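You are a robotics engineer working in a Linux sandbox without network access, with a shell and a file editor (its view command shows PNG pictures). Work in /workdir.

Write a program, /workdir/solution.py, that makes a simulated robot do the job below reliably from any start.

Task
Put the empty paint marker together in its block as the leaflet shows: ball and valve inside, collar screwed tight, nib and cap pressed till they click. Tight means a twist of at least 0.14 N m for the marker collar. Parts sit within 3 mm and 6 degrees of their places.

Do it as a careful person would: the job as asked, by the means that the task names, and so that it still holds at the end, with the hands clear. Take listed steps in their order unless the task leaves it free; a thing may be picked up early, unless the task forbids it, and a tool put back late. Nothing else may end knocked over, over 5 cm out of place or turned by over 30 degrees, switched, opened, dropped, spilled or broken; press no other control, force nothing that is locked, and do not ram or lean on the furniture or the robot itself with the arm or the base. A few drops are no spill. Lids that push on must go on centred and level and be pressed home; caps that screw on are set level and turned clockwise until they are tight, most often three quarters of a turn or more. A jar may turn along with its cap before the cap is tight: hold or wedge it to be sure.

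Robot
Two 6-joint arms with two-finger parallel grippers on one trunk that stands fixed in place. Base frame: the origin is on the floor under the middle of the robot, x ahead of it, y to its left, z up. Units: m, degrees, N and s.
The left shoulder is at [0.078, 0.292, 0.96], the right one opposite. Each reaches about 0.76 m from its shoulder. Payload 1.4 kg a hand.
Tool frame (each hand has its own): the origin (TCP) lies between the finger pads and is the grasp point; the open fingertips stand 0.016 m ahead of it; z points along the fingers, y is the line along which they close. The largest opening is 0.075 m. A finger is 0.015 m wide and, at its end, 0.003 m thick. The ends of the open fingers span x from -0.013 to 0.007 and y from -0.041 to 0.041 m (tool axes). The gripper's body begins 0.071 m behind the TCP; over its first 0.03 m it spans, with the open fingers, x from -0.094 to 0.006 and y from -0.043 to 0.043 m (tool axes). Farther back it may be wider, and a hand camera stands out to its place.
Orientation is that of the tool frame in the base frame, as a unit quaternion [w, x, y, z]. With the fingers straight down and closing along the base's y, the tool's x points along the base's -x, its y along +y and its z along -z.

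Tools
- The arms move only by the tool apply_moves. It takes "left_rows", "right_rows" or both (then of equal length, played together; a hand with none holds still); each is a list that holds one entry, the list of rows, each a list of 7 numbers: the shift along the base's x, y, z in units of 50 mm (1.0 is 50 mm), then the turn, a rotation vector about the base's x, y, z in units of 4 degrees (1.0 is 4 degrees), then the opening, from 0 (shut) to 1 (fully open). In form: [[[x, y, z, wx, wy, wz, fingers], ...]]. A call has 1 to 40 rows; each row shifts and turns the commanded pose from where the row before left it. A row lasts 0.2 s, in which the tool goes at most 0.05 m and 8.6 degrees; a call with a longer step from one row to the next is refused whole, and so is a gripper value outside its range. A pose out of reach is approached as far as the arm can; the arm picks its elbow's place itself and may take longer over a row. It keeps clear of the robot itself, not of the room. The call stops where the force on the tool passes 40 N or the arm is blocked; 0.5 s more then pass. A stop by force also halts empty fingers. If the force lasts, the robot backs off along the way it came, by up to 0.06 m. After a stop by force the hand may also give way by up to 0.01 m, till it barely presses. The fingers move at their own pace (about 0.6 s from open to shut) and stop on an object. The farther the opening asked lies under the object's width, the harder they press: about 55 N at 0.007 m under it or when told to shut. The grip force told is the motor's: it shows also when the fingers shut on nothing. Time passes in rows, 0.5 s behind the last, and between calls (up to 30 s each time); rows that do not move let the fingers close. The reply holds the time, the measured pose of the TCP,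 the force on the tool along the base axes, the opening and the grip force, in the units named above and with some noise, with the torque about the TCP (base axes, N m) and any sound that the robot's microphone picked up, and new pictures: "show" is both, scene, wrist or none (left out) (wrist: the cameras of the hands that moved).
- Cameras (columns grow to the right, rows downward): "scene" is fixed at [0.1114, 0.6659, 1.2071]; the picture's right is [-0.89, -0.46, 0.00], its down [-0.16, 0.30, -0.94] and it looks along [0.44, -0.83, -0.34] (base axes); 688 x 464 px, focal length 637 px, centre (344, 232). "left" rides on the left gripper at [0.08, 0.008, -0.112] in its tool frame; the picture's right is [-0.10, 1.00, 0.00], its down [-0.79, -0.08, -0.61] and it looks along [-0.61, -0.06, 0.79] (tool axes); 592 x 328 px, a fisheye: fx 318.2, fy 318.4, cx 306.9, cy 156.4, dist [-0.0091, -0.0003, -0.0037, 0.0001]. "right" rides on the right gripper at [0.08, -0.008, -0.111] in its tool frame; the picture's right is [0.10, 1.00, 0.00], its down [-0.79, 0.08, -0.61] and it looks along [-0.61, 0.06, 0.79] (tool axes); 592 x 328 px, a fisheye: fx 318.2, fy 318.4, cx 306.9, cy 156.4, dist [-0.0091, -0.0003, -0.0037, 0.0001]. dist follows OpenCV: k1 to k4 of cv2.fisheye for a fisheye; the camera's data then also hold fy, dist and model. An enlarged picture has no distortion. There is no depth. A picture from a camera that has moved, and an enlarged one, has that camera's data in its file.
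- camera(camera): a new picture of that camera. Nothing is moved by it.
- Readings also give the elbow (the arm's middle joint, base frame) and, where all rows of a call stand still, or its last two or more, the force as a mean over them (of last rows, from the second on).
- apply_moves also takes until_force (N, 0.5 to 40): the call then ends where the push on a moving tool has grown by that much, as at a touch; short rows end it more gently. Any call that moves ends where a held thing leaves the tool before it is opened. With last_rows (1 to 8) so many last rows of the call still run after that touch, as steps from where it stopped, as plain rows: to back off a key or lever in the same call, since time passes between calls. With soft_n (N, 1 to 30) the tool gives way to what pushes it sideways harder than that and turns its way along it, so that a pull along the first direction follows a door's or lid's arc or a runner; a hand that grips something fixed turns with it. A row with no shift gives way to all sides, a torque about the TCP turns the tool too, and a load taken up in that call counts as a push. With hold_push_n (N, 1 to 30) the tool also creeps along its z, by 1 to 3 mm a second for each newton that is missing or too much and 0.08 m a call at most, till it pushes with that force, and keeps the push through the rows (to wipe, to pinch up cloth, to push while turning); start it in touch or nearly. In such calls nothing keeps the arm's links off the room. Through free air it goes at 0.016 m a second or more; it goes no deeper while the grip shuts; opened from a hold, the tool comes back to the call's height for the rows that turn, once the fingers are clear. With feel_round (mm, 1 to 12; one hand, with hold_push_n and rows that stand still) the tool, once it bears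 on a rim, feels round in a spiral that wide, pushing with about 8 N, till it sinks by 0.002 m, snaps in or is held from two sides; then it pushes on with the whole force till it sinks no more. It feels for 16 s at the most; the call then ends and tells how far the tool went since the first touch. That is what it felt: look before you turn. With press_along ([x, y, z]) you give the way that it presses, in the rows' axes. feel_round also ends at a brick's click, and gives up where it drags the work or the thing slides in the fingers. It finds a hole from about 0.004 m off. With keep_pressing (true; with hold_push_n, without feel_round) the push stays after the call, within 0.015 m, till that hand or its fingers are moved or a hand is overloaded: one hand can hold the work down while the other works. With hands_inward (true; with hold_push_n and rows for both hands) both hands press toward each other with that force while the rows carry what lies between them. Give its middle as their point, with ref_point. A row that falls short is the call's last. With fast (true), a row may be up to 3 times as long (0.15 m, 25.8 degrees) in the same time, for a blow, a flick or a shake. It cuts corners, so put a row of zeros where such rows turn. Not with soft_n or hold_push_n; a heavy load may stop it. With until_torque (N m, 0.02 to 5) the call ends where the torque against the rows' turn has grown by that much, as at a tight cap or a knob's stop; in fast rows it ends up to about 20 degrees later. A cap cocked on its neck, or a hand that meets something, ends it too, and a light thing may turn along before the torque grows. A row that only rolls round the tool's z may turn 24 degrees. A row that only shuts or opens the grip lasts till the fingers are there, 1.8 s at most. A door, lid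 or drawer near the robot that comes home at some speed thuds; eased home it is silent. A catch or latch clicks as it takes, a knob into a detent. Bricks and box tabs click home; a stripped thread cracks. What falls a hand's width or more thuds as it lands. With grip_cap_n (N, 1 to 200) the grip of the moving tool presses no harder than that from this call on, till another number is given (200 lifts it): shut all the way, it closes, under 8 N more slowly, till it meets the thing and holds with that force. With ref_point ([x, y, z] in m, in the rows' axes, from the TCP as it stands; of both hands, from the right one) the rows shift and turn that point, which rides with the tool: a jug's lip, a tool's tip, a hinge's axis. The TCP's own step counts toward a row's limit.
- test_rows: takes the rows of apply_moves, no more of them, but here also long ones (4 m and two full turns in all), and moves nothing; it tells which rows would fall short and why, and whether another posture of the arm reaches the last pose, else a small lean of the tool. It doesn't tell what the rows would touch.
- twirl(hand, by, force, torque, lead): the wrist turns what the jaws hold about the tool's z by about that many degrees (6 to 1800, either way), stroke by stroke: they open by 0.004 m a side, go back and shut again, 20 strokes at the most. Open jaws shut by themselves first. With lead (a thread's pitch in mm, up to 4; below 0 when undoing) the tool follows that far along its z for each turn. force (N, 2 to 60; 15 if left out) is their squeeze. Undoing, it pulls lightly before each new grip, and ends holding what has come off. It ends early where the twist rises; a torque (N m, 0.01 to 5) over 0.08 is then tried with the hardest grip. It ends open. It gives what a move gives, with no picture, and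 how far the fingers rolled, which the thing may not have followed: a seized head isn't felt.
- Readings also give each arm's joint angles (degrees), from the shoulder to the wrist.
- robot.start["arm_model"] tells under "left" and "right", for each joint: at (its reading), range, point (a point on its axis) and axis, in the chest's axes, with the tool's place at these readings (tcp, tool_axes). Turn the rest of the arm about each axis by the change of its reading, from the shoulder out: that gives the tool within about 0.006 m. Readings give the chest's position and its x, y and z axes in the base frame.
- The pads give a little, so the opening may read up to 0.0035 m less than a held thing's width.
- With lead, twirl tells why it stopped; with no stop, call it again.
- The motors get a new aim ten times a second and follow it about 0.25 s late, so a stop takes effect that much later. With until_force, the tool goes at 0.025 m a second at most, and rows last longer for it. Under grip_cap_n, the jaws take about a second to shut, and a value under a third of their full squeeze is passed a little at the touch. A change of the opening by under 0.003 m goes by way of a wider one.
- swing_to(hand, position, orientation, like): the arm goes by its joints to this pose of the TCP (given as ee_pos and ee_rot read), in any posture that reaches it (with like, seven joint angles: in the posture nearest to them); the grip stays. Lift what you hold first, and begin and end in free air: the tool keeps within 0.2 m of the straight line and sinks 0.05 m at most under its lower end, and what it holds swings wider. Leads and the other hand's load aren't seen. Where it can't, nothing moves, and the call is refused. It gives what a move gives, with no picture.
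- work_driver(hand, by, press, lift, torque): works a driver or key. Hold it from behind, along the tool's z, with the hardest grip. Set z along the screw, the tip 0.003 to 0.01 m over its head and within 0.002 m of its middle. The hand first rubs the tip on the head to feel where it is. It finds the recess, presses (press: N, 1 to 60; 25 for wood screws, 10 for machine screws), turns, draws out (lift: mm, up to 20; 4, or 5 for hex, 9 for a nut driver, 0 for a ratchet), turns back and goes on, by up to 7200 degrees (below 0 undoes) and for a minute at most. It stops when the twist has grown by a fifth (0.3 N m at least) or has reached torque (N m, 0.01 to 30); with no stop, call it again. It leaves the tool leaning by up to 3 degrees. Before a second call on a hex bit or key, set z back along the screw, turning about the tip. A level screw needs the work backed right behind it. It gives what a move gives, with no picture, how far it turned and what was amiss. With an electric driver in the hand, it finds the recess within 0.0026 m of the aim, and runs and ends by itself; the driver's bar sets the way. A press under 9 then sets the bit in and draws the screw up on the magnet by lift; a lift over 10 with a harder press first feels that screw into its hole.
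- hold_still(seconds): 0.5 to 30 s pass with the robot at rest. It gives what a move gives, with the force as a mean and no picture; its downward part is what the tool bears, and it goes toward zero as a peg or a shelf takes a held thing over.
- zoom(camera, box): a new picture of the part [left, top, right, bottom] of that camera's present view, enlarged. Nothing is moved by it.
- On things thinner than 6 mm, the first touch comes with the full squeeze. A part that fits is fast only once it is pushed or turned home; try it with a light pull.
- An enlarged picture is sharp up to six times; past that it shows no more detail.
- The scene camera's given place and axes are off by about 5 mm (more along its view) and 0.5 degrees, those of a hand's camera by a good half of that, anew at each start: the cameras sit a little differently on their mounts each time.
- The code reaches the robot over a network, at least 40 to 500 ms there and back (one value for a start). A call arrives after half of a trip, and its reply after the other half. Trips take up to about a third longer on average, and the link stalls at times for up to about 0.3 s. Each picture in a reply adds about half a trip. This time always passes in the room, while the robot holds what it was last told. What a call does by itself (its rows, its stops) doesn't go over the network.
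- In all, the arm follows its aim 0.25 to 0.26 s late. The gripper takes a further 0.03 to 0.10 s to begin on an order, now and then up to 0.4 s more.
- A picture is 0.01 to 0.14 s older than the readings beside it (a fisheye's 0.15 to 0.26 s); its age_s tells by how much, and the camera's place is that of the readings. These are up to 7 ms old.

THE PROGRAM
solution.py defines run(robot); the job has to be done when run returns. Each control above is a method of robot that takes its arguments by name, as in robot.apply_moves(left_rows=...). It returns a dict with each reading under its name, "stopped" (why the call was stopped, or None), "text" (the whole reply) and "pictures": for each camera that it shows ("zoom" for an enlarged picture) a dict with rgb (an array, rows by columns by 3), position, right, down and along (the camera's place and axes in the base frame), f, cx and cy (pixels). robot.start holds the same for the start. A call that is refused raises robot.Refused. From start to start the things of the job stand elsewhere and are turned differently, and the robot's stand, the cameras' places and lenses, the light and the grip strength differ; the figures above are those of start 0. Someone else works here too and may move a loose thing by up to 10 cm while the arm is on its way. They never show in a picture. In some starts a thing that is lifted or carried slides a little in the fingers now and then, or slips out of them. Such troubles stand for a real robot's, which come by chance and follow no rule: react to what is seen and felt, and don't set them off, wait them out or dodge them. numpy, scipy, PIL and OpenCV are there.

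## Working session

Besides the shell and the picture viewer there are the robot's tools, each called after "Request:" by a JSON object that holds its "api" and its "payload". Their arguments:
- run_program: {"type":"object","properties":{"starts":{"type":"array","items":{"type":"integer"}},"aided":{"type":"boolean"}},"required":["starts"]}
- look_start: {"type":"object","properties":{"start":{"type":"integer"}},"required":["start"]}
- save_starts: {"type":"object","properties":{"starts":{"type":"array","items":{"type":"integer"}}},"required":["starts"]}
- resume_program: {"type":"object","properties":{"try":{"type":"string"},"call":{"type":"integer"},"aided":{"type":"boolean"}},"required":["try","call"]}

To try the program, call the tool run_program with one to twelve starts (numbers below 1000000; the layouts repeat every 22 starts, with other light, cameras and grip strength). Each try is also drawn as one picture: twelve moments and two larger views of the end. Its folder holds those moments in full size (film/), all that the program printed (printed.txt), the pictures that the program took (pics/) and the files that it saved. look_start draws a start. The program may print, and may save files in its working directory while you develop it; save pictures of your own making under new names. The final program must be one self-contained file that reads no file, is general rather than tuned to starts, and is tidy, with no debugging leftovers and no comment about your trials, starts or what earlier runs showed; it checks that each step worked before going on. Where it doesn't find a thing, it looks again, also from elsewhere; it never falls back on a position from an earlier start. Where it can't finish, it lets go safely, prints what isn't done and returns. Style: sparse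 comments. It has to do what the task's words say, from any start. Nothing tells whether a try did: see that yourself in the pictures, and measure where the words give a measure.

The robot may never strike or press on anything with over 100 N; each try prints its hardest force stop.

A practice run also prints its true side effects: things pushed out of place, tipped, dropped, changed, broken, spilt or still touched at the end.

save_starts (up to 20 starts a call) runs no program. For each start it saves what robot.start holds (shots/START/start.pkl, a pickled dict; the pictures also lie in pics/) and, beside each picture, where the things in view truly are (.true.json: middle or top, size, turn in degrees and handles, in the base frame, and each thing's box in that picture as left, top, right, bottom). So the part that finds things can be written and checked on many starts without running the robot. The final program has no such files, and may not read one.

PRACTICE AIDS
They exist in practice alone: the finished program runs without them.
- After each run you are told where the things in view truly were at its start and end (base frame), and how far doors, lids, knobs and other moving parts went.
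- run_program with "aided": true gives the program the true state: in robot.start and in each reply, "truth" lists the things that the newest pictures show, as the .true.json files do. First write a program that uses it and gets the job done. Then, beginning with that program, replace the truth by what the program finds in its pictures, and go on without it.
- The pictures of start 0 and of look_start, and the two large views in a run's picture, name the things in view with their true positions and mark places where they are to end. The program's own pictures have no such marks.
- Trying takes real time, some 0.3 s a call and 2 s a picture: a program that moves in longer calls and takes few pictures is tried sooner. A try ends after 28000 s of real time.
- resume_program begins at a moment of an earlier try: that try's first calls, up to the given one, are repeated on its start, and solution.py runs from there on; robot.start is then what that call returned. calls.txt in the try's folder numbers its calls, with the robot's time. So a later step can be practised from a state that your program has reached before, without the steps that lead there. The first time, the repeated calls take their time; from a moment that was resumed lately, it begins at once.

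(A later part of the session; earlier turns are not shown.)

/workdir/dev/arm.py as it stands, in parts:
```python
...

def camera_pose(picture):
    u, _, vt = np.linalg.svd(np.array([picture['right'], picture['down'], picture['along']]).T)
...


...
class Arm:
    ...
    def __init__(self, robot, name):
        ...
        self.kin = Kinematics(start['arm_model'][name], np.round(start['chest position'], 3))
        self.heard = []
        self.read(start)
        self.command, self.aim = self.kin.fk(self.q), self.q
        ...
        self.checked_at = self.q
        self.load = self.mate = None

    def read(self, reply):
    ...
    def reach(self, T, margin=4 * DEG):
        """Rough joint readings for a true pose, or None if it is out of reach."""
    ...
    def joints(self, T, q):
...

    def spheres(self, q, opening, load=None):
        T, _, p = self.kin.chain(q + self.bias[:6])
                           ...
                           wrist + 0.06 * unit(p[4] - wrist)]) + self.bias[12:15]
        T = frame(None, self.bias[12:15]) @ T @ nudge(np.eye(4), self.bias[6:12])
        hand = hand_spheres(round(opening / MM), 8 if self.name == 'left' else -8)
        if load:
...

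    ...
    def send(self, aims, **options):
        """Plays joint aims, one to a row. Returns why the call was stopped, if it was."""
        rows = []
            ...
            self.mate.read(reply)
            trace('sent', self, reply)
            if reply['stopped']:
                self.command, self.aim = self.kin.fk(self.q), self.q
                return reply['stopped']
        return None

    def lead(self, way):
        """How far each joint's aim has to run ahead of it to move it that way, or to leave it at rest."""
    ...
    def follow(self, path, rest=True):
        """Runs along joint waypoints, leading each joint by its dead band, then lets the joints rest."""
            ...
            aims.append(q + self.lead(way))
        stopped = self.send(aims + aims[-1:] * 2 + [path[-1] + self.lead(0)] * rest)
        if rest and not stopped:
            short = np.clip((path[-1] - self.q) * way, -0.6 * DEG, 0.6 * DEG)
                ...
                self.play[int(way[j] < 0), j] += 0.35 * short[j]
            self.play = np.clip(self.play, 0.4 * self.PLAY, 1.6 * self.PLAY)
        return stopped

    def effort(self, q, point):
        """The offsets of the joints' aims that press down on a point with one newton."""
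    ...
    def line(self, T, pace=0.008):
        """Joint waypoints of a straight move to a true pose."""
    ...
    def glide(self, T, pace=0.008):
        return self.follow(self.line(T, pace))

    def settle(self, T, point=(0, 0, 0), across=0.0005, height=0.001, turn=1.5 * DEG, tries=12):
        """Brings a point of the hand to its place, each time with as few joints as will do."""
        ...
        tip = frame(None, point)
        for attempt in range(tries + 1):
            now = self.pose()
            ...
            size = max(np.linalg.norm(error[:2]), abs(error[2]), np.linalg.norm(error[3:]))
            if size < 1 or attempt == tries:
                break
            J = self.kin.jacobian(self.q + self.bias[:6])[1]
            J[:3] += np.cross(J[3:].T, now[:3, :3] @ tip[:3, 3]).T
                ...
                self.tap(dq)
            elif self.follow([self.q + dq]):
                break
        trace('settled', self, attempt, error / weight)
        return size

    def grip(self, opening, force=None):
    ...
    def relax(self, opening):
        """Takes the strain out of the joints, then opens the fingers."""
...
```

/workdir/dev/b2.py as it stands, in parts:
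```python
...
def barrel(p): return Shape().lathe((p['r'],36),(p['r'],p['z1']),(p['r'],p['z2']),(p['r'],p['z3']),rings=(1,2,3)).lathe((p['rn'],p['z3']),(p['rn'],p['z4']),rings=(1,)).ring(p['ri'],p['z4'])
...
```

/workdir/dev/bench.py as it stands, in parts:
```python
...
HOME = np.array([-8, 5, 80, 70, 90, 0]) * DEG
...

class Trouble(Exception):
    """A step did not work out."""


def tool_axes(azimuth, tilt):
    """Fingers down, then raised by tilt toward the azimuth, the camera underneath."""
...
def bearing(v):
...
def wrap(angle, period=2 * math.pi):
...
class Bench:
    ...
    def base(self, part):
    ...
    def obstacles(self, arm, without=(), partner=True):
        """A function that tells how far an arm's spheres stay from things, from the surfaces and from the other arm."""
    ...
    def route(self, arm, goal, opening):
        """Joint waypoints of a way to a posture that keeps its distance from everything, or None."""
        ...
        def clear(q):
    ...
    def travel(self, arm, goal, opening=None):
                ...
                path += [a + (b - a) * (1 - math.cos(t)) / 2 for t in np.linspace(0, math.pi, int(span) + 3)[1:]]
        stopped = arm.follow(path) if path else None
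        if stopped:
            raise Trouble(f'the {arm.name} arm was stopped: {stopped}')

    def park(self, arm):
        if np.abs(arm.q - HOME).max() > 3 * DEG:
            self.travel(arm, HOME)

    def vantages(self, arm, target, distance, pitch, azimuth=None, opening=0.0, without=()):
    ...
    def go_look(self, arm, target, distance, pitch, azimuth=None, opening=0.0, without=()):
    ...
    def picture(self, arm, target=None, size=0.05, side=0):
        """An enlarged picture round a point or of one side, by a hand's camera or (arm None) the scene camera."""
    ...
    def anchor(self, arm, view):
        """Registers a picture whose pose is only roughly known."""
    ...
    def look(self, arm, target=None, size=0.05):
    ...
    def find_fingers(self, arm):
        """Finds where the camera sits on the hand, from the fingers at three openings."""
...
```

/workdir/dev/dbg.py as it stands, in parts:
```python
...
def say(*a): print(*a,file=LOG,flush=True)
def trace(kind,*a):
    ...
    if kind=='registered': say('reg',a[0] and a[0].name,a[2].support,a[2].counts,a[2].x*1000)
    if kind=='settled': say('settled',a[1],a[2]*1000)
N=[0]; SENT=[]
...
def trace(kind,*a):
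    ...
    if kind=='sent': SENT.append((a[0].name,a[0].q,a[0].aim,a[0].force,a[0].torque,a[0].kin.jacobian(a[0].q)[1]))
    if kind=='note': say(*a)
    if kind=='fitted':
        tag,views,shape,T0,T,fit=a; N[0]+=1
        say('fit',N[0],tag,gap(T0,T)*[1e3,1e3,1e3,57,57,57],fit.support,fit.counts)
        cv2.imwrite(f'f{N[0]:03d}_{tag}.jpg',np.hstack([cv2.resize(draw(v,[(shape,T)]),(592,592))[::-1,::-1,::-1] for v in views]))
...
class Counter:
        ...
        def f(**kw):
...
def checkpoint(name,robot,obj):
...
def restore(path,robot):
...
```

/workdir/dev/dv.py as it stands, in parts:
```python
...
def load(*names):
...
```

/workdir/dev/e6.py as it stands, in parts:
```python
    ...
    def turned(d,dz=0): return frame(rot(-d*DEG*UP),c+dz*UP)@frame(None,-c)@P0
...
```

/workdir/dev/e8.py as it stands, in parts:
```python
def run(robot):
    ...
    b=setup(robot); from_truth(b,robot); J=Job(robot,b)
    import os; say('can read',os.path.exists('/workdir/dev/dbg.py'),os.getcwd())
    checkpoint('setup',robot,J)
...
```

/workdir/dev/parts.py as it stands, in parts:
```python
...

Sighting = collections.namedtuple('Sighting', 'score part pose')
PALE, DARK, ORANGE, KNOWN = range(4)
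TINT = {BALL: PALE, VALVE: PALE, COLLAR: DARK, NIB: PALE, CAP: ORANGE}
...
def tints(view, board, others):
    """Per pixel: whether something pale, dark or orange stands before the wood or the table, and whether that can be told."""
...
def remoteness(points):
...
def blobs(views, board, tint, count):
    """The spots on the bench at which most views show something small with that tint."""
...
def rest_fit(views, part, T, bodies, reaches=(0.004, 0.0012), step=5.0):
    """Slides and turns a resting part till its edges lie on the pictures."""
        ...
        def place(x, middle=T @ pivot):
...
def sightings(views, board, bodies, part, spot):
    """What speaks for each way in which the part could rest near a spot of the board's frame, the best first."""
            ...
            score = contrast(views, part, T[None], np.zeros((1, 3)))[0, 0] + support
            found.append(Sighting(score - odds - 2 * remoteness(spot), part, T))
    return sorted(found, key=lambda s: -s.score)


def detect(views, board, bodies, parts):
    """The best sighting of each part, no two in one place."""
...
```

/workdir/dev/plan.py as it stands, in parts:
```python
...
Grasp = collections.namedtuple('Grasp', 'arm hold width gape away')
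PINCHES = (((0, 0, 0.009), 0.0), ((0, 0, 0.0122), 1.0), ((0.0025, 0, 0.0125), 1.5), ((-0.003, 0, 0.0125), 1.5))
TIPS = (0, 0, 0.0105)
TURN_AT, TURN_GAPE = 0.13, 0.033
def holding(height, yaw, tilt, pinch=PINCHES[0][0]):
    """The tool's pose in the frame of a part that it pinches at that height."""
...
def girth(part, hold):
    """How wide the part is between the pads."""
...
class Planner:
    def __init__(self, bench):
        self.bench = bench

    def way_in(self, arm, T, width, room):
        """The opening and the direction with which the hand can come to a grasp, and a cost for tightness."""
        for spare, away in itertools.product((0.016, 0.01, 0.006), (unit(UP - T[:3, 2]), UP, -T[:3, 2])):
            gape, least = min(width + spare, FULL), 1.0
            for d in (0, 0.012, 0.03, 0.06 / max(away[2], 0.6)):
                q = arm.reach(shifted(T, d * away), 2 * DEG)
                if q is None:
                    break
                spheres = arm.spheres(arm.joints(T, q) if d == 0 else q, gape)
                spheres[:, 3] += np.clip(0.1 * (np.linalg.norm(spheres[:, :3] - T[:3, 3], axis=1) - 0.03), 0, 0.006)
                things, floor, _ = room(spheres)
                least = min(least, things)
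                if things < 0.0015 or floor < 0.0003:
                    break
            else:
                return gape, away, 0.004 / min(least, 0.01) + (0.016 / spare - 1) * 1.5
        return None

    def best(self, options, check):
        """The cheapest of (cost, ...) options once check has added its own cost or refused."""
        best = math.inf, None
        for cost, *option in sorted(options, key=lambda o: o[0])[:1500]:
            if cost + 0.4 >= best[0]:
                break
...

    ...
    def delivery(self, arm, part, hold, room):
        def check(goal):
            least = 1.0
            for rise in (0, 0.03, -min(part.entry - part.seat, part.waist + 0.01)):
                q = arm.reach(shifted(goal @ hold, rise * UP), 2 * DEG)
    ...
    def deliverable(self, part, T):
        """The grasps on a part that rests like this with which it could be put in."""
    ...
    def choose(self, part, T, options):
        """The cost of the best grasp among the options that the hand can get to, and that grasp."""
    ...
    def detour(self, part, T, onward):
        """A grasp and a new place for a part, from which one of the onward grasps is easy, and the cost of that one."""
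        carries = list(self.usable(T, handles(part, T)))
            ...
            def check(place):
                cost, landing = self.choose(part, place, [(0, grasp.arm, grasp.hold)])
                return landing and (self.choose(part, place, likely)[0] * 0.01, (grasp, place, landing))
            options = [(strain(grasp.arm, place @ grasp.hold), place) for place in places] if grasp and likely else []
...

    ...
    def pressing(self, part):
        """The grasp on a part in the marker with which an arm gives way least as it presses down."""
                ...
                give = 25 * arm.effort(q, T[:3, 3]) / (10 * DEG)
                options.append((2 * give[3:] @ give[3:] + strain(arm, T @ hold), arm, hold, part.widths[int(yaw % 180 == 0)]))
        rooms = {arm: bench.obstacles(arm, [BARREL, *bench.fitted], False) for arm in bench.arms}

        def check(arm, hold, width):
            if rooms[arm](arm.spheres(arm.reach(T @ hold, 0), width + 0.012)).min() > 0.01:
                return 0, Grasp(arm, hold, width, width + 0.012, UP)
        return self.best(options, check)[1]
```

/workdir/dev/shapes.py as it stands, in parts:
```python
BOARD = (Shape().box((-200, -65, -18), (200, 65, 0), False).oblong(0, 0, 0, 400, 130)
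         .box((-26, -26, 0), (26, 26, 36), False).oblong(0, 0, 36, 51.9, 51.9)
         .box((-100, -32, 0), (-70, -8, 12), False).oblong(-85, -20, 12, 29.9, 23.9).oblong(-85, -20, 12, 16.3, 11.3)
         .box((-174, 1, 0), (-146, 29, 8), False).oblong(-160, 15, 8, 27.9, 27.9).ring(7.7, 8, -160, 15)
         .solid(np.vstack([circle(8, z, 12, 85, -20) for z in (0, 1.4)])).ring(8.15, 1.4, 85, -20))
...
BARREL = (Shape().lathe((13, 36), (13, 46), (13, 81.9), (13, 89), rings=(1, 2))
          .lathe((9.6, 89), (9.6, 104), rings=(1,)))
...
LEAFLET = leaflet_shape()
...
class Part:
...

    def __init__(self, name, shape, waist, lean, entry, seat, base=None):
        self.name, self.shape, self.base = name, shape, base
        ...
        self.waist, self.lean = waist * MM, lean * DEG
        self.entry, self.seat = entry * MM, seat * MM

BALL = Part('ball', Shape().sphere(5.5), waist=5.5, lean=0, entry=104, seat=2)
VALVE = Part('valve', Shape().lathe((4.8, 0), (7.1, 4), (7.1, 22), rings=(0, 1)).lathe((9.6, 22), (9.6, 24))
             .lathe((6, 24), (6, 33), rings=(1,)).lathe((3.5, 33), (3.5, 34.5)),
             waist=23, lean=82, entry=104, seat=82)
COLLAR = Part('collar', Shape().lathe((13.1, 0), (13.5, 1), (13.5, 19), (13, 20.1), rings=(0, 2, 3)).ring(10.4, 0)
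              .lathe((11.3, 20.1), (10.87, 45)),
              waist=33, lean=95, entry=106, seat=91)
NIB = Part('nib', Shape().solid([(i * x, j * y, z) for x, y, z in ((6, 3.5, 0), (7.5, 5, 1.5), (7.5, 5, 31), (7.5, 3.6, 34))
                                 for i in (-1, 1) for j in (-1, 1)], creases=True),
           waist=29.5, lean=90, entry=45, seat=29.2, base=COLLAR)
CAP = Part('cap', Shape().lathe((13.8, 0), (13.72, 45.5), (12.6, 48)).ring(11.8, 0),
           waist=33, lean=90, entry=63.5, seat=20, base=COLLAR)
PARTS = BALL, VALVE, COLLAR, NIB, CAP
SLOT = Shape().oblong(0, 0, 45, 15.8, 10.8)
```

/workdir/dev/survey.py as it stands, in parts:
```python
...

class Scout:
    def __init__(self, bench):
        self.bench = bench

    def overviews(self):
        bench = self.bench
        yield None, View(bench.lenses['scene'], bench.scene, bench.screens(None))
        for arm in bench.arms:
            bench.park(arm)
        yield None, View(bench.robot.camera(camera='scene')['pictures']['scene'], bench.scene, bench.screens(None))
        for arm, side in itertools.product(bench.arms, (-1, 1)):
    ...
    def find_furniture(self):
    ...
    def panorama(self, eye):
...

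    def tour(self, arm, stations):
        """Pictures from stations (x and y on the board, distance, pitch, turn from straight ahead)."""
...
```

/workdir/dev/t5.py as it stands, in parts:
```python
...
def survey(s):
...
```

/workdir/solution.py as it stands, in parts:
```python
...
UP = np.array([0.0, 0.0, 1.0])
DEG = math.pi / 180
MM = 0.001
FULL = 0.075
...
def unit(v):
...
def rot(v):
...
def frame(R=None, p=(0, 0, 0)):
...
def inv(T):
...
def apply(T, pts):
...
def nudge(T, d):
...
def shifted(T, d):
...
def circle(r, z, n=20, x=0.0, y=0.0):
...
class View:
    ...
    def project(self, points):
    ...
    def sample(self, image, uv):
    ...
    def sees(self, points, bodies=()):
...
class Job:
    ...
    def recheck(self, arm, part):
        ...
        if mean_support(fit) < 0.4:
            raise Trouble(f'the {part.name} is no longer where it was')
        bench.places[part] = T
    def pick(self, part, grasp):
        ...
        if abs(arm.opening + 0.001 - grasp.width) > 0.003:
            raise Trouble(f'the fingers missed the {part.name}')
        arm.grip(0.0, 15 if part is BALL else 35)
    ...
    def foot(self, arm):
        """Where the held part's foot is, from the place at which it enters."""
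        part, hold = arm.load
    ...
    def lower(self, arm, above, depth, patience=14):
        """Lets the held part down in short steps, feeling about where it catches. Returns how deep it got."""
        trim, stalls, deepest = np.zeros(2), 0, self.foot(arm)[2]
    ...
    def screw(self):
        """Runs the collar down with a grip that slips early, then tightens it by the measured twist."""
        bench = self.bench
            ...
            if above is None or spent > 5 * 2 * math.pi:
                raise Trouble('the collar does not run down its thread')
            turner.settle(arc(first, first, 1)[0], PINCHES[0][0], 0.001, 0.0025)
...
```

```bash
cd /workdir && python - <<'E'
s=open('dev/plan.py').read()
a=s.index("    def way_in(")
b=s.index("    def best(")
s=s[:a]+'''    def way_in(self, arm, T, width, room):
        """The opening and the shift with which the hand can come to a grasp, and a cost for tightness."""
        def leeway(shift, gape):
            pose = shifted(T, shift)
            q = arm.reach(pose, 2 * DEG)
            if q is None:
                return 0.0
            spheres = arm.spheres(q, gape, pose=pose)
            spheres[:, 3] += np.clip(0.1 * (np.linalg.norm(spheres[:, :3] - T[:3, 3], axis=1) - 0.03), 0, 0.006)
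            things, floor, _ = room(spheres)
            return things * (things > 0.0015 and floor > 0.0003)

        for spare in (0.016, 0.01, 0.006):
            gape = min(width + spare, FULL)
            there = leeway(np.zeros(3), gape)
            for way in (unit(UP - T[:3, 2]), UP, -T[:3, 2]) if there else ():
                away = 0.06 / max(way[2], 0.6) * way
                least = min(there, *(leeway(k * away, gape) for k in (0.18, 0.45, 1)))
                if least:
                    return gape, away, 0.004 / min(least, 0.01) + (0.016 / spare - 1) * 1.5
        return None

'''+s[b:]
s=s.replace("""arm, hold, part.widths[int(yaw % 180 == 0)]))""","arm, hold, girth(part, hold)))")
s=s.replace("Grasp(arm, hold, width, width + 0.012, UP)","Grasp(arm, hold, width, width + 0.012, 0.03 * UP)")
s=s.replace('''                cost, landing = self.choose(part, place, [(0, grasp.arm, grasp.hold)])
                return landing and (self.choose(part, place, likely)[0] * 0.01, (grasp, place, landing))''',
'''                landing = self.choose(part, place, [(0, grasp.arm, grasp.hold)])[1]
                return landing and self.choose(part, place, likely)[1] and (0, (grasp, place, landing))''')
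s=s.replace("A grasp and a new place for a part, from which one of the onward grasps is easy, and the cost of that one.","A grasp on a part, a new place where one of the onward grasps is easy, and the way to set it down there.")
open('dev/plan.py','w').write(s)

s=open('dev/arm.py').read()
s=s.replace("def spheres(self, q, opening, load=None):","def spheres(self, q, opening, load=None, pose=None):")
s=s.replace("        T = frame(None, self.bias[12:15]) @ T @ nudge(np.eye(4), self.bias[6:12])\n","        T = frame(None, self.bias[12:15]) @ T @ nudge(np.eye(4), self.bias[6:12]) if pose is None else pose\n")
s=s.replace('''def camera_pose(picture):''','''class Trouble(Exception):
    """A step did not work out."""


def camera_pose(picture):''')
s=s.replace("        self.heard = []\n","        self.heard = ''\n")
s=s.replace("self.load = self.mate = None","self.load = self.exit = self.mate = None")
s=s.replace('''"""Plays joint aims, one to a row. Returns why the call was stopped, if it was."""''','''"""Plays joint aims, one to a row."""''')
s=s.replace('''            trace('sent', self, reply)
''','''            self.heard += str(reply.get('heard', ''))
            trace('sent', self, reply)
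''')
s=s.replace('''                return reply['stopped']
        return None
''','''                raise Trouble(f'the {self.name} arm was stopped: {reply["stopped"]}')
''')
s=s.replace('''        stopped = self.send(aims + aims[-1:] * 2 + [path[-1] + self.lead(0)] * rest)
        if rest and not stopped:''','''        self.send(aims + aims[-1:] * 2 + [path[-1] + self.lead(0)] * rest)
        if rest:''')
s=s.replace('''1.6 * self.PLAY)
        return stopped
''','''1.6 * self.PLAY)
''')
s=s.replace("        return self.follow(self.line(T, pace))","        self.follow(self.line(T, pace))")
s=s.replace("turn=1.5 * DEG, tries=12):","turn=1.5 * DEG):")
s=s.replace("for attempt in range(tries + 1):","for attempt in range(24):")
s=s.replace('''            if size < 1 or attempt == tries:
                break
''','''            if size < max(1, attempt / 8):
                trace('settled', self, attempt, error / weight)
                return
''')
s=s.replace('''            elif self.follow([self.q + dq]):
                break
        trace('settled', self, attempt, error / weight)
        return size
''','''            else:
                self.follow([self.q + dq])
        trace('settled', self, attempt, error / weight)
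        raise Trouble(f'the {self.name} hand does not get to its place')
''')
s+='''
    def withdraw(self):
        """Lets go and leaves a tight spot by the way that was noted on going in."""
        self.load = None
        if self.exit:
            opening, shift = self.exit
            self.relax(opening)
            self.glide(shifted(self.pose(), shift), 0.006)
            self.exit = None
'''
open('dev/arm.py','w').write(s)

s=open('dev/bench.py').read()
s=s.replace('''class Trouble(Exception):
    """A step did not work out."""


''','')
s=s.replace('''        stopped = arm.follow(path) if path else None
        if stopped:
            raise Trouble(f'the {arm.name} arm was stopped: {stopped}')
''','''        if path:
            arm.follow(path)

    def go(self, arm, T, opening=None):
        q = arm.reach(T, 0.0)
        if q is None:
            raise Trouble(f'the {arm.name} arm cannot reach its goal')
        self.travel(arm, arm.joints(T, q), opening)
''')
open('dev/bench.py','w').write(s)

s=open('dev/parts.py').read()
s=s.replace("'score part pose'","'score support part pose'")
s=s.replace("Sighting(score - odds - 2 * remoteness(spot), part, T)","Sighting(score - odds, support, part, T)")
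a=s.index("def detect(")
s=s[:a]+'''def detect(views, board, bodies, parts, misses=()):
    """The most likely pose of each part, no two in one place. Misses are (part, point) where a close look found nothing."""
    def middle(s):
        return apply(s.pose, s.part.middle)

    def worth(s):
        missed = sum(part is s.part and math.dist(point, middle(s)) < 0.015 for part, point in misses)
        return s.score - 2 * remoteness(apply(inv(board), middle(s))) - 0.25 * missed

    for view in views:
        view.tints = tints(view, board, [b for b in bodies if b[0] is not BOARD])
    spots = {tint: blobs(views, board, tint, 3 if tint == ORANGE else 8) for tint in {TINT[part] for part in parts}}
    seen = [s for part in parts for spot in spots[TINT[part]] for s in sightings(views, board, bodies, part, spot)]
    trace('sightings', seen)
    chosen = {}
    for s in sorted(seen, key=worth, reverse=True):
        if s.part not in chosen and worth(s) > 0.6 and all(math.dist(middle(s), middle(o)) > 0.014 for o in chosen.values()):
            chosen[s.part] = s
    trace('note', 'detected', [(p.name, round(worth(s), 2), middle(s) * 1000, round(s.pose[2, 2])) for p, s in chosen.items()])
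    return {part: s.pose for part, s in chosen.items()}
'''
open('dev/parts.py','w').write(s)

s=open('dev/survey.py').read()
a=s.index("    def tour(")
s=s.replace("        self.bench = bench\n","        self.bench, self.rounds, self.misses = bench, 0, []\n")
a=s.index("    def tour(")
s=s[:a]+'''    def tour(self, arm):
        bench, views = self.bench, []
        bench.park(arm.mate)
        for x, y, distance, pitch, turn in self.STATIONS[self.rounds % len(self.STATIONS)]:
            target = apply(bench.board, (x, y, 0))
            azimuth = bearing(target - arm.kin.point[0]) + turn * DEG
            if bench.go_look(arm, target, distance, pitch * DEG, azimuth, without=[BOARD, BARREL, *PARTS]):
                views += self.panorama(arm)
        return views

    def prepare(self):
        bench, views = self.bench, []
        self.find_furniture()
        for arm in bench.arms:
            bench.park(arm.mate)
            for pitch, turn in ((35, 0), (20, 30), (45, -30)):
                bench.go_look(arm, bench.board[:3, 3], 0.42, pitch * DEG, bearing(bench.board[:3, 3] - arm.kin.point[0]) + turn * DEG)
                if bench.find_fingers(arm) and bench.anchor(arm, bench.picture(arm)):
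                    break
            else:
                raise Trouble(f'the {arm.name} hand could not be placed by its camera')
            views += self.tour(arm)
        self.take_stock(views)

    def take_stock(self, views):
        bench = self.bench
        bench.park(*bench.arms)
        views = views + self.panorama(None)
        bench.places = {}
        bench.leaflet = refine(views, LEAFLET, bench.leaflet, [0.01, 0.01, 0.001, 0.003, 0.003, 0.03], (0.012, 0.003), bench.bodies(), 14.0)[0]
        bench.places = detect(views, bench.board, bench.bodies(), [p for p in PARTS if p not in bench.fitted], self.misses)
        self.rounds += 1

    def search(self):
        self.take_stock([view for arm in self.bench.arms for view in self.tour(arm)])

    def review(self):
        """Searches anew if the scene camera misses a part in its place."""
        bench = self.bench
        bench.park(*bench.arms)
        for part, T in bench.places.items():
            view = bench.picture(None, apply(T, part.middle))
            if view.sees(apply(T, part.shape.points), bench.bodies([part])).mean() > 0.7:
                support = rest_fit([view], part, T, bench.bodies(), (0.006, 0.002, 0.001))[1]
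                trace('note', 'review', part.name, support)
                if support < 0.35:
                    return self.search()

    def inspect(self, part):
        """Looks at a part closely from two sides and, if it lies, along its length. Tells whether it is there."""
        bench, views = self.bench, []
        T = bench.places[part]
        arm = min(bench.arms, key=lambda a: math.dist(a.kin.point[0], T[:3, 3]))
        bench.park(arm.mate)
        radial = bearing(T[:3, 3] - arm.kin.point[0])

        def close_look(pitch, turn):
            middle = apply(T, part.middle)
            if bench.go_look(arm, middle, 0.2, pitch * DEG, radial + turn, without=[part]):
                bench.look(arm)
                views.append(bench.look(arm, middle, 0.048))
                views[-1].tints = tints(views[-1], bench.board, bench.bodies([BOARD, *bench.places]))
            return sightings(views, bench.board, bench.bodies([part]), part, apply(inv(bench.board), middle))

        close_look(20, -0.6)
        found = close_look(45, 0.6)
        if found and abs(found[0].pose[2, 2]) < 0.9:
            T = found[0].pose
            found = close_look(58, wrap(bearing(T[:3, 2]) - radial, math.pi))
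        trace('note', 'inspect', part.name, len(views), [np.r_[s.score, s.support, s.pose[2, 2]] for s in found[:3]])
        if found and found[0].support > 0.52 and found[0].score > 0.85:
            bench.places[part] = found[0].pose
            return True
        self.misses.append((part, apply(T, part.middle)))
        return False

    def locate(self, part):
        for searches in itertools.count():
            if part in self.bench.places and self.inspect(part):
                return self.bench.places[part]
            if searches == 2:
                raise Trouble(f'the {part.name} was not found')
            self.search()
'''
s=s.replace('''class Scout:
''','''class Scout:
    # Rounds of viewpoints: x and y on the board, distance, pitch, turn from straight ahead.
    STATIONS = (((-0.12, 0, 0.34, 28, -25), (0.12, 0, 0.34, 28, 25), (0, 0, 0.27, 58, 30), (0, 0, 0.27, 52, -30)),
                ((-0.16, -0.05, 0.32, 25, 20), (0.16, -0.05, 0.32, 25, -20), (0.1, 0.05, 0.27, 45, 0), (-0.1, 0.05, 0.27, 45, 0)),
                ((-0.2, 0, 0.4, 40, 0), (0, -0.14, 0.38, 18, 0), (0.2, 0, 0.4, 40, 0), (0, 0.06, 0.28, 20, 0)))

''')
s=s.replace('''        for arm in bench.arms:
            bench.park(arm)
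        yield None''','''        bench.park(*bench.arms)
        yield None''')
open('dev/survey.py','w').write(s)

s=open('dev/bench.py').read()
s=s.replace('''    def park(self, arm):
        if np.abs(arm.q - HOME).max() > 3 * DEG:
            self.travel(arm, HOME)
''','''    def park(self, *arms):
        away = [arm for arm in arms if np.abs(arm.q - HOME).max() > 3 * DEG]
        if len(away) > 1 and not self.route(away[0], HOME, away[0].opening):
            away.reverse()
        for arm in away:
            self.travel(arm, HOME)
''')
open('dev/bench.py','w').write(s)

s=open('dev/shapes.py').read()
s=s.replace("entry=63.5, seat=20","entry=45, seat=20")
open('dev/shapes.py','w').write(s)
E
cat > dev/job.py <<'E'


# ---------------------------------------------------------------- measuring at the marker

class Gauge:
    def __init__(self, bench):
        self.bench, self.tight = bench, False

    def watch(self, eyes, height):
        """Pictures of the marker at that height, each fitted to the barrel, whose lean is brought up to date."""
        bench, views = self.bench, []
        for eye in eyes:
            if eye:
                bench.look(eye)
            views.append(bench.look(eye, apply(bench.barrel, height * UP), 0.055))
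        rigid = [(BARREL, np.eye(4))] + [(COLLAR.shape, bench.fitted.get(COLLAR))] * self.tight
        others = bench.bodies() + [(arm.load[0].shape, arm.pose() @ arm.load[1]) for arm in bench.arms if arm.load]
        terms = [(view, shape, lambda x, T=T: nudge(bench.board, x) @ T) for view in views for shape, T in rigid]
        fit = fit_edges(terms, [0.0002, 0.0002, 0.0001, 0.008, 0.008, 1e-4], 0.005, others, 3)
        bench.barrel = nudge(bench.board, fit.x)
        trace('note', 'watch', fit.x * 1000, fit.support)
        for view in views:
            terms = [(view, shape, lambda x, T=T: shifted(bench.barrel, x) @ T) for shape, T in rigid]
            view.pose = shifted(view.pose, -fit_edges(terms, [0.0004] * 3, 0.0015, others).x)
        return views

    def best_fit(self, views, part, starts, prior):
        """The part's pose from the first start that fits well, else from the best. None if none fits."""
        best, bodies = (0.0, None), self.bench.bodies()
        for start in starts:
            T, fit = refine(views, part.shape, start, prior, (0.005, 0.002, 0.001), bodies)
            best = max(best, (mean_support(fit), T, fit), key=lambda b: b[0])
            if best[0] > 0.68:
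                break
        trace('fitted', part.name, views, part.shape, starts[0], best[1], best[2]) if best[0] else 0
        return best[1] if best[0] > 0.42 else None

    def held(self, arm, eyes):
        """Measures how a part sits in the fingers over the marker."""
        part, hold = arm.load
        views = self.watch(eyes, (arm.pose() @ hold)[2, 3] - self.bench.barrel[2, 3] + part.length / 4)
        pads = arm.pose() @ frame(None, TIPS)
        starts = [nudge(pads, np.r_[-sag * UP, tip * DEG * pads[:3, 1]]) @ frame(None, -np.array(TIPS)) @ hold
                  for sag in (0, 0.004, -0.004) for tip in (0, 10, -10, 22, -22)]
        T = self.best_fit(views, part, starts, [0.003] * 3 + [1e-4 if part is BALL else 0.1] * 2 + [0.1 if part is NIB else 1e-4])
        if T is None:
            raise Trouble(f'the {part.name} is not seen in the fingers')
        arm.load = part, inv(arm.pose()) @ T

    def seated(self, part, eyes, heights):
        """How far above its seat a part sits in the marker, looked for at these heights. None if it is not there."""
        bench = self.bench
        seat = inv(bench.barrel) @ bench.base(part) @ frame(None, part.seat * UP)
        views = self.watch(eyes, seat[2, 3] + heights[0] + 0.02)
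        starts = [bench.barrel @ shifted(seat, height * UP) for height in heights]
        T = self.best_fit(views, part, starts, [0.0003, 0.0003, 0.003, 0.02, 0.02, 1e-4])
        if T is None:
            return None
        bench.fitted[part] = inv(bench.barrel) @ T
        above = bench.fitted[part][2, 3] - seat[2, 3]
        trace('note', 'seated', part.name, above * 1000, bench.fitted[part][:2, 2:] * 1000)
        return above

    def slot(self, arm):
        """Finds how the collar's slot is turned. Tells whether it was seen."""
        bench = self.bench
        bench.park(arm.mate)
        top = apply(bench.base(NIB), NIB.entry * UP)
        bench.go_look(arm, top, 0.21, 25 * DEG, without=[BARREL, *bench.fitted])
        self.watch([arm], 0.11)
        view = bench.picture(arm, top, 0.025)
        disc = np.vstack([circle(r, 45, 72) for r in np.arange(5, 10.1, 0.5)]) * MM
        tone = view.sample(view.soft, view.project(apply(bench.base(NIB), disc)))
        odd = np.minimum(np.abs(np.log((tone + 4) / (np.median(tone[-72:], 0) + 4))).mean(1), 0.4)
        score, yaw = max((np.corrcoef(odd, (np.abs(disc @ rot(yaw * UP))[:, :2] < [0.0079, 0.0054]).all(1))[0, 1], yaw)
                         for yaw in np.arange(0, 180, 2) * DEG)
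        T0 = bench.base(NIB) @ level(0, 0, 0, yaw)
        T, fit = refine([view], SLOT, T0, [0.0003] * 3 + [1e-3, 1e-3, 0.1], (0.001,), step=4.0)
        trace('fitted', 'slot', [view], SLOT, T0, T, fit)
        trace('note', 'slot', score, bearing(T[:3, 0]) / DEG)
        bench.fitted[COLLAR] = level(0, 0, COLLAR.seat, bearing((inv(bench.barrel) @ T)[:3, 0]))
        return score > 0.6


# ---------------------------------------------------------------- the job

class Job:
    # How deep each part is let down before the fingers open, and how far above its seat it may then rest.
    DEPTH = {VALVE: 0.012, COLLAR: 0.008, NIB: 0.011, CAP: 0.02}
    REST = {VALVE: 0.002, COLLAR: 0.0095, NIB: 0.008, CAP: 0.008}

    def __init__(self, robot):
        self.robot, self.bench = robot, Bench(robot)
        self.scout, self.planner, self.gauge = Scout(self.bench), Planner(self.bench), Gauge(self.bench)
        self.origin = None

    def heard(self, sound):
        return any(sound in arm.heard for arm in self.bench.arms)

    def recheck(self, arm, part):
        bench = self.bench
        bench.look(arm)
        view = bench.look(arm, apply(bench.places[part], part.middle), 0.042)
        T, support = rest_fit([view], part, bench.places[part], bench.bodies())
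        trace('fitted', 'recheck', [view], part.shape, bench.places[part], T, Fit(0, 0, support, 0))
        if support < 0.42:
            raise Trouble(f'the {part.name} is no longer where it was')
        bench.places[part] = T

    def pick(self, part, grasp):
        bench, arm = self.bench, grasp.arm
        trace('note', 'pick', part.name, arm.name, grasp.hold[2], grasp[2:])
        bench.park(arm.mate)
        bench.go(arm, shifted(bench.places[part] @ grasp.hold, grasp.away), grasp.gape)
        self.recheck(arm, part)
        arm.exit = grasp.gape, grasp.away
        arm.glide(shifted(bench.places[part] @ grasp.hold, 0.25 * grasp.away))
        self.recheck(arm, part)
        T = bench.places[part] @ grasp.hold
        arm.glide(T, 0.003)
        arm.settle(T, (0, 0, 0.012), 0.0008, 0.0008)
        arm.grip(0.0, 12)
        if not 0.7 * grasp.width - 0.001 < arm.opening < grasp.width + 0.005:
            raise Trouble(f'the fingers missed the {part.name}')
        arm.grip(0.0, 15 if part is BALL else 35)
        trace('note', 'gripped', part.name, arm.opening, arm.squeeze)
        self.origin = bench.places.pop(part), grasp
        arm.load = part, inv(arm.pose()) @ self.origin[0]
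        arm.glide(shifted(arm.pose(), 0.004 * UP + 0.1 * grasp.away + 0.012 * UP * (part is not COLLAR)), 0.004)
        arm.glide(shifted(T, grasp.away))
        arm.exit = None

    def set_down(self, place, grasp):
        bench, arm = self.bench, grasp.arm
        part, hold = arm.load
        T = place @ grasp.hold
        T = shifted(T, max(0.0, apply(place, part.shape.points)[:, 2].min() - apply(T @ hold, part.shape.points)[:, 2].min()) * UP)
        if arm.exit:
            arm.glide(shifted(arm.pose(), arm.exit[1]))
            arm.exit = None
        bench.park(arm.mate)
        bench.go(arm, shifted(T, grasp.away))
        bench.look(arm)
        arm.exit = grasp.gape, grasp.away
        arm.glide(shifted(T, 0.1 * grasp.away + 0.008 * UP))
        arm.glide(shifted(T, -0.0005 * UP), 0.002)
        bench.places[part] = place
        arm.withdraw()

    def fetch(self, part):
        """Picks a part up so that it can be put in, by way of a better place if need be. Returns the arm."""
        bench, planner = self.bench, self.planner
        for patience in (7, 12, math.inf):
            perched = part in bench.places and bench.places[part][2, 3] > bench.board[2, 3] + 0.07
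            T = bench.places[part] if perched else self.scout.locate(part)
            onward = planner.deliverable(part, T)
            cost, grasp = planner.choose(part, T, onward)
            trace('note', 'cost', cost)
            detour = cost > patience and not perched and planner.detour(part, T, onward)
            if not detour:
                break
            self.pick(part, detour[0])
            self.set_down(*detour[1:])
        if grasp is None:
            raise Trouble(f'found no way to pick up the {part.name}')
        self.pick(part, grasp)
        return grasp.arm

    def bring(self, arm, part):
        """Carries a part over the marker and has the other hand watch. Returns the tool's pose by the part's height."""
        bench, watcher = self.bench, arm.mate
        goal = self.planner.delivery(arm, part, inv(arm.load[1]), bench.obstacles(arm, [BARREL, *bench.fitted], False))[1]
        if goal is None:
            raise Trouble(f'the {part.name} cannot be brought over the marker')
        goal = inv(bench.base(part)) @ goal

        def above(height, aside=(0, 0)):
            return bench.base(part) @ shifted(goal, (*aside, height)) @ inv(arm.load[1])
        bench.go(arm, above(part.hover + 0.018))
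        spot = apply(bench.base(part), (part.entry - 0.02) * UP)
        own = bearing(spot - apply(arm.pose(), arm.mount[:3, 3]))
        side = min((own + 90 * DEG, own - 90 * DEG), key=lambda a: abs(wrap(a - bearing(spot - watcher.kin.point[0]))))
        bench.go_look(watcher, spot, 0.24, 60 * DEG, side, without=[BARREL, *bench.fitted])
        return above

    def foot(self, arm):
        """Where the held part's foot is, from the place at which it enters."""
        part, hold = arm.load
        return (inv(self.bench.base(part)) @ arm.pose() @ hold)[:3, 3] - part.entry * UP

    def aim(self, arm, above):
        """Brings the held part just over its opening, till the cameras see it centred there."""
        part, eyes = arm.load[0], (arm, arm.mate, None)
        arm.glide(above(part.hover), 0.004)
        self.gauge.held(arm, eyes)
        arm.exit = arm.opening + 0.012, 0.03 * UP
        if part is CAP:
            arm.settle(above(part.hover - 0.005), arm.load[1][:3, 3], 0.001, 0.002)
        arm.glide(above(0.003), 0.002)
        for _ in range(4):
            arm.settle(above(0.002), arm.load[1][:3, 3], 0.0005, 0.001)
            self.gauge.held(arm, eyes)
            trace('note', 'aimed', self.foot(arm) * 1000)
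            if np.linalg.norm(self.foot(arm)[:2]) < (0.0008 if part.base else 0.0012):
                return
        if np.linalg.norm(self.foot(arm)[:2]) > 0.003:
            raise Trouble(f'the {part.name} could not be centred')

    def lower(self, arm, above, depth, patience=14):
        """Lets the held part down in short steps, feeling about where it catches. Returns how deep it got."""
        trim, stalls, deepest = np.zeros(2), 0, self.foot(arm)[2]
        while stalls < (patience if deepest > -0.003 else 4) and deepest > 0.001 - depth:
            now = self.foot(arm)
            if stalls:
                seek = 0.0004 * math.sqrt(max(stalls - 3, 0)) * np.array([math.cos(2.4 * stalls), math.sin(2.4 * stalls)])
                trim = np.clip(trim + 0.7 * (seek - now[:2]), -0.003, 0.003)
            arm.glide(above(max(min(now[2], deepest + 0.001) - 0.003, -depth - 0.001), trim), 0.001)
            now = self.foot(arm)
            trace('note', 'lower', stalls, now * 1000, trim * 1000, arm.force)
            stalls += 1
            if now[2] < deepest - 0.001:
                trim, stalls, deepest = np.zeros(2), 0, now[2]
        return -self.foot(arm)[2]

    def put_in(self, part):
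        bench = self.bench
        self.scout.review()
        if part is NIB and not any(map(self.gauge.slot, sorted(bench.arms, key=lambda a: math.dist(a.kin.point[0], bench.board[:3, 3])))):
            raise Trouble('the slot in the collar is not seen')
        arm = self.fetch(part)
        above = self.bring(arm, part)
        arm.heard = arm.mate.heard = ''
        for _ in range(3):
            self.aim(arm, above)
            if part is BALL or self.lower(arm, above, self.DEPTH[part]) > 0.004:
                break
        arm.withdraw()
        if part is BALL:
            bench.fitted[part] = frame(None, part.seat * UP)
            return
        travel = part.entry - part.seat
        height = self.gauge.seated(part, (arm, arm.mate, None), [0.007 * (part is COLLAR), *np.arange(0, travel + 0.003, 0.005)])
        if height is None or height > self.REST[part]:
            if height is not None:
                bench.places[part] = bench.barrel @ bench.fitted.pop(part)
            raise Trouble(f'the {part.name} did not go in')

    def swing(self, arm, poses, rest=True):
        path = [arm.q]
        for T in poses:
            path.append(arm.joints(T, path[-1]))
        arm.follow(path[1:], rest)

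    def screw(self):
        """Runs the collar down with a grip that slips early, then tightens it by the measured twist."""
        bench = self.bench
        self.scout.review()
        holder, grip, turner, tilt, first, last = self.planner.twist()
        back = -0.035 * (bench.barrel @ grip)[:3, 2]
        bench.go(holder, shifted(bench.barrel @ grip, back), 0.042)
        holder.exit = 0.042, back
        for share in (0.4, 0):
            bench.look(holder)
            holder.glide(shifted(bench.barrel @ grip, share * back), 0.004)
        holder.settle(bench.barrel @ grip, TIPS, 0.0007, 0.003)
        holder.grip(0.0, 55)

        def arc(a, b, step=7 * DEG):
            return [bench.barrel @ holding(TURN_AT, y, tilt, TIPS) for y in np.linspace(a, b, int(abs(b - a) / step) + 2)[1:]]
        bench.go(turner, shifted(arc(first, first)[0], 0.03 * UP), TURN_GAPE)
        bench.look(turner)
        turner.exit = TURN_GAPE, 0.03 * UP
        turner.glide(arc(first, first)[0])
        idle, spent, firm, above = [], 0.0, 0.0, 0.007
        while not self.gauge.tight:
            above = self.gauge.seated(COLLAR, [turner], [above, 0.0, 0.004])
            if above is None or spent > 5 * 2 * math.pi:
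                raise Trouble('the collar does not run down its thread')
            turner.settle(arc(first, first)[0], TIPS, 0.001, 0.0025)
            yaw = first
            if above > 0.0004 and spent < 3.3 * 2 * math.pi:
                turner.grip(0.0, 14)
                if not idle:
                    for y in np.arange(first, last + 0.01, -10 * DEG):
                        self.swing(turner, arc(y, y - 10 * DEG), False)
                        idle.append((y - 10 * DEG, turner.torque[2]))
                    trace('note', 'idle', np.array(idle)[:, 1])
                else:
                    self.swing(turner, arc(first, last), False)
                    trace('note', 'end', turner.torque[2])
                yaw = last
            else:
                turner.grip(0.0, 42)
                twist = 0.0
                while yaw > last + 2 * DEG and not self.gauge.tight:
                    step = (8 if twist < 0.1 else 3) * DEG
                    self.swing(turner, arc(yaw, yaw - step, 4.1 * DEG), False)
                    yaw -= step
                    twist = turner.torque[2] - np.interp(yaw, *np.transpose(idle[::-1] or [(0, 0.1)]))
                    firm = firm + step if twist > 0.17 else 0.0
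                    self.gauge.tight = bool(twist > 0.28 or firm > 20 * DEG)
                    trace('note', 'twist', twist, holder.torque[2])
            spent += first - yaw
            turner.relax(TURN_GAPE)
            if not self.gauge.tight:
                self.swing(turner, arc(yaw, first))
        bench.fitted[COLLAR] = frame(None, COLLAR.seat * UP)
        turner.withdraw()
        holder.withdraw()

    def press(self, part):
        """Presses a part down, harder step by step, till it clicks."""
        bench = self.bench
        if self.heard('snap'):
            return
        grasp = self.planner.pressing(part)
        if grasp is None:
            raise Trouble(f'found no way to press the {part.name}')
        arm = grasp.arm
        bench.park(*bench.arms)
        bench.go(arm, shifted(bench.barrel @ bench.fitted[part] @ grasp.hold, grasp.away), grasp.gape)
        height = self.gauge.seated(part, [arm, None], [0.001, 0.006])
        if height is None:
            raise Trouble(f'the {part.name} is not seen in the marker')
        T = bench.barrel @ bench.fitted[part]
        arm.exit = grasp.gape, grasp.away
        arm.glide(T @ grasp.hold, 0.004)
        arm.settle(T @ grasp.hold, PINCHES[0][0], 0.0008, 0.001)
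        arm.grip(0.0, 200)
        q = arm.q + arm.lead(0)
        push = arm.effort(arm.q, T[:3, 3])
        for force in range(2, 25, 2):
            arm.send([q + push * force] * 3)
            trace('note', 'press', force, arm.force)
            if self.heard('snap'):
                break
        arm.send([q + push * 2] * 2)
        arm.withdraw()
        height = self.gauge.seated(part, [arm, None], [0.0, 0.005])
        if not self.heard('snap'):
            raise Trouble(f'the {part.name} did not click')

    def recover(self):
        """Sets down what is held, lets go and brings both arms clear."""
        for arm in sorted(self.bench.arms, key=lambda a: -a.pose()[2, 3]):
            if arm.load and arm.opening > 0.004:
                self.set_down(*self.origin)
            arm.withdraw()
        self.bench.park(*self.bench.arms)

    def steps(self):
        yield 'find the things', self.scout.prepare
        for part in PARTS:
            yield f'put the {part.name} in place', functools.partial(self.put_in, part)
            if part is COLLAR:
                yield 'screw the collar tight', self.screw
            if part.base:
                yield f'press the {part.name} home', functools.partial(self.press, part)
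        yield 'bring the hands clear', self.recover

    def attempt(self, action):
        try:
            action()
        except (Trouble, self.robot.Refused) as trouble:
            print(trouble)
            trace('trouble', trouble)
            return False
        return True

    def persist(self, action, tries=5):
        for _ in range(tries):
            if self.attempt(action):
                return True
            any(self.attempt(self.recover) for _ in range(3))
        return False
E
python - <<'E'
s=open('/workdir/dev/shapes.py').read()
s=s.replace("entry, seat, base=None):","entry, seat, hover=12, base=None):").replace("self.entry, self.seat = entry * MM, seat * MM","self.entry, self.seat, self.hover = entry * MM, seat * MM, hover * MM").replace("entry=45, seat=20,","entry=45, seat=20, hover=28,")
open('/workdir/dev/shapes.py','w').write(s)
s=open('/workdir/dev/plan.py').read()
s=s.replace("for rise in (0, 0.03, -min(part.entry - part.seat, part.waist + 0.01)):","for rise in (0, part.hover + 0.018, -min(part.entry - part.seat, part.waist)):")
open('/workdir/dev/plan.py','w').write(s)
s=open('/workdir/dev/dbg.py').read()
s=s.replace("    if kind=='note': say(*a)\n","""    if kind=='note': say(*a)
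    if kind=='trouble':
        import traceback; say('TROUBLE',a[0],[f.name for f in traceback.extract_tb(a[0].__traceback__)])
""")
s=s.replace("if kind=='settled': say(","if kind=='settled' and a[1]>5: say(")
open('/workdir/dev/dbg.py','w').write(s)
E
cat > dev/e15.py <<'E'
RESUME=None
def run(robot):
    robot=Counter(robot); first=0
    if RESUME: J=restore(glob.glob('/workdir/runs/%s/ck_%d.pkl'%RESUME)[0],robot); first=RESUME[1]
    else: J=Job(robot)
    try:
        for i,(name,action) in list(enumerate(J.steps()))[first:]:
            if i>first: checkpoint(str(i),robot,J)
            say('####',name,'cpu',int(time.process_time()))
            ok=J.persist(action)
            say('TRUE',{k:(np.round(apply(inv(level(*robot.seen['barrel'][0]['centre'][:2],.758,0)),v[-1]['centre'])*1000).astype(int).tolist(),v[-1]['yaw'],v[-1]['tilt']) for k,v in robot.seen.items() if k in name or k=='barrel'})
            if not ok: say('FAILED',name); print('FAILED',name); break
        else: say('DONE')
    except Exception:
        import traceback; say('CRASH',traceback.format_exc()); print('CRASH')
    pickle.dump(SENT,open('sent.pkl','wb'))
import glob
E
dev/build.sh e15; python -m pyflakes solution.py 2>/dev/null | head; python -c "import ast;ast.parse(open('solution.py').read())"
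```

```text
(no output)
```

Request:
{"api": "run_program", "payload": {"starts": [0,5,10,16], "aided": true}}

```text
start 0: the program ran to its end; ended at 1010 s after 675 calls; force stops 0; side effects: none; picture: runs/027_start0/film.png
truly, at the start (base frame, m): mixing ball middle [0.538, 0.167, 0.763], turned -108.0 degrees; marker valve middle [0.582, 0.169, 0.775], turned 52.0 degrees; marker collar middle [0.481, 0.163, 0.762], turned 114.0 degrees; felt nib middle [0.498, 0.032, 0.775], turned -74.0 degrees; jumbo marker cap middle [0.53, -0.098, 0.782], turned -72.0 degrees; empty marker barrel middle [0.56, 0.04, 0.81], turned -90.0 degrees; marker filling board middle [0.56, 0.04, 0.767], turned -90.0 degrees
truly, at the end (base frame, m): marker valve middle [0.56, 0.04, 0.857], turned -25.0 degrees; marker collar middle [0.56, 0.04, 0.871], turned 95.0 degrees; jumbo marker cap middle [0.56, 0.04, 0.893], turned -44.0 degrees; empty marker barrel middle [0.56, 0.04, 0.81], turned -86.0 degrees

start 5: the program ran to its end; ended at 705 s after 389 calls; force stops 0; side effects: none; picture: runs/027_start5/film.png
truly, at the start (base frame, m): mixing ball middle [0.366, -0.187, 0.763], turned -40.0 degrees; marker valve middle [0.34, -0.057, 0.757], turned -34.0 degrees; marker collar middle [0.496, -0.177, 0.753], turned 29.0 degrees; felt nib middle [0.407, 0.024, 0.745], turned -135.0 degrees; jumbo marker cap middle [0.623, -0.032, 0.753], turned -138.0 degrees; empty marker barrel middle [0.424, -0.085, 0.81], turned -135.0 degrees; marker filling board middle [0.424, -0.085, 0.767], turned -135.0 degrees; paint marker leaflet middle [0.664, -0.201, 0.873], turned -130.0 degrees
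truly, at the end (base frame, m): mixing ball middle [0.426, -0.09, 0.766], turned -24.0 degrees; marker valve middle [0.425, -0.085, 0.857], turned -41.0 degrees; marker collar middle [0.425, -0.085, 0.878], turned 107.0 degrees; felt nib middle [0.407, 0.024, 0.745], turned -135.0 degrees; jumbo marker cap middle [0.623, -0.032, 0.753], turned -138.0 degrees; empty marker barrel middle [0.425, -0.085, 0.81], turned -135.0 degrees; paint marker leaflet middle [0.664, -0.201, 0.873], turned -130.0 degrees; marker filling board middle [0.424, -0.085, 0.767], turned -135.0 degrees
the right hand does not get to its place
no clear way for the left arm
no clear way for the left arm
no clear way for the left arm
no clear way for the left arm
no clear way for the left arm
FAILED screw the collar tight

start 10: the program ran to its end; ended at 1165 s after 603 calls; force stops 0; side effects: none; picture: runs/027_start10/film.png
truly, at the start (base frame, m): mixing ball middle [0.421, -0.17, 0.763], turned 100.0 degrees; marker valve middle [0.494, 0.076, 0.775], turned 129.0 degrees; marker collar middle [0.534, -0.056, 0.78], turned 4.0 degrees; felt nib middle [0.336, -0.062, 0.757], turned -104.0 degrees; jumbo marker cap middle [0.435, -0.018, 0.782], turned 160.0 degrees; empty marker barrel middle [0.424, -0.085, 0.81], turned -135.0 degrees; marker filling board middle [0.424, -0.085, 0.767], turned -135.0 degrees; paint marker leaflet middle [0.561, -0.322, 0.873], turned -124.0 degrees
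truly, at the end (base frame, m): marker valve middle [0.424, -0.085, 0.857], turned 40.0 degrees; marker collar middle [0.424, -0.085, 0.871], turned -1.0 degrees; felt nib middle [0.424, -0.085, 0.895], turned 179.0 degrees; jumbo marker cap middle [0.424, -0.085, 0.893], turned -171.0 degrees; paint marker leaflet middle [0.561, -0.322, 0.873], turned -124.0 degrees; empty marker barrel middle [0.424, -0.085, 0.81], turned -138.0 degrees; marker filling board middle [0.424, -0.085, 0.767], turned -135.0 degrees
the valve is no longer where it was

start 16: the program ran to its end; ended at 867 s after 561 calls; force stops 0; side effects: none; picture: runs/027_start16/film.png
truly, at the start (base frame, m): mixing ball middle [0.525, 0.108, 0.763], turned -113.0 degrees; marker valve middle [0.475, 0.222, 0.748], turned -167.0 degrees; marker collar middle [0.456, -0.051, 0.78], turned -29.0 degrees; felt nib middle [0.482, 0.044, 0.775], turned -90.0 degrees; jumbo marker cap middle [0.506, -0.236, 0.754], turned -11.0 degrees; empty marker barrel middle [0.51, -0.01, 0.81], turned -90.0 degrees; marker filling board middle [0.51, -0.01, 0.767], turned -90.0 degrees
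truly, at the end (base frame, m): marker valve middle [0.51, -0.012, 0.857], turned 105.0 degrees; marker collar middle [0.509, -0.012, 0.871], turned -31.0 degrees; felt nib middle [0.509, -0.012, 0.895], turned -31.0 degrees; jumbo marker cap middle [0.509, -0.012, 0.893], turned 138.0 degrees; empty marker barrel middle [0.509, -0.012, 0.81], turned -91.0 degrees
```

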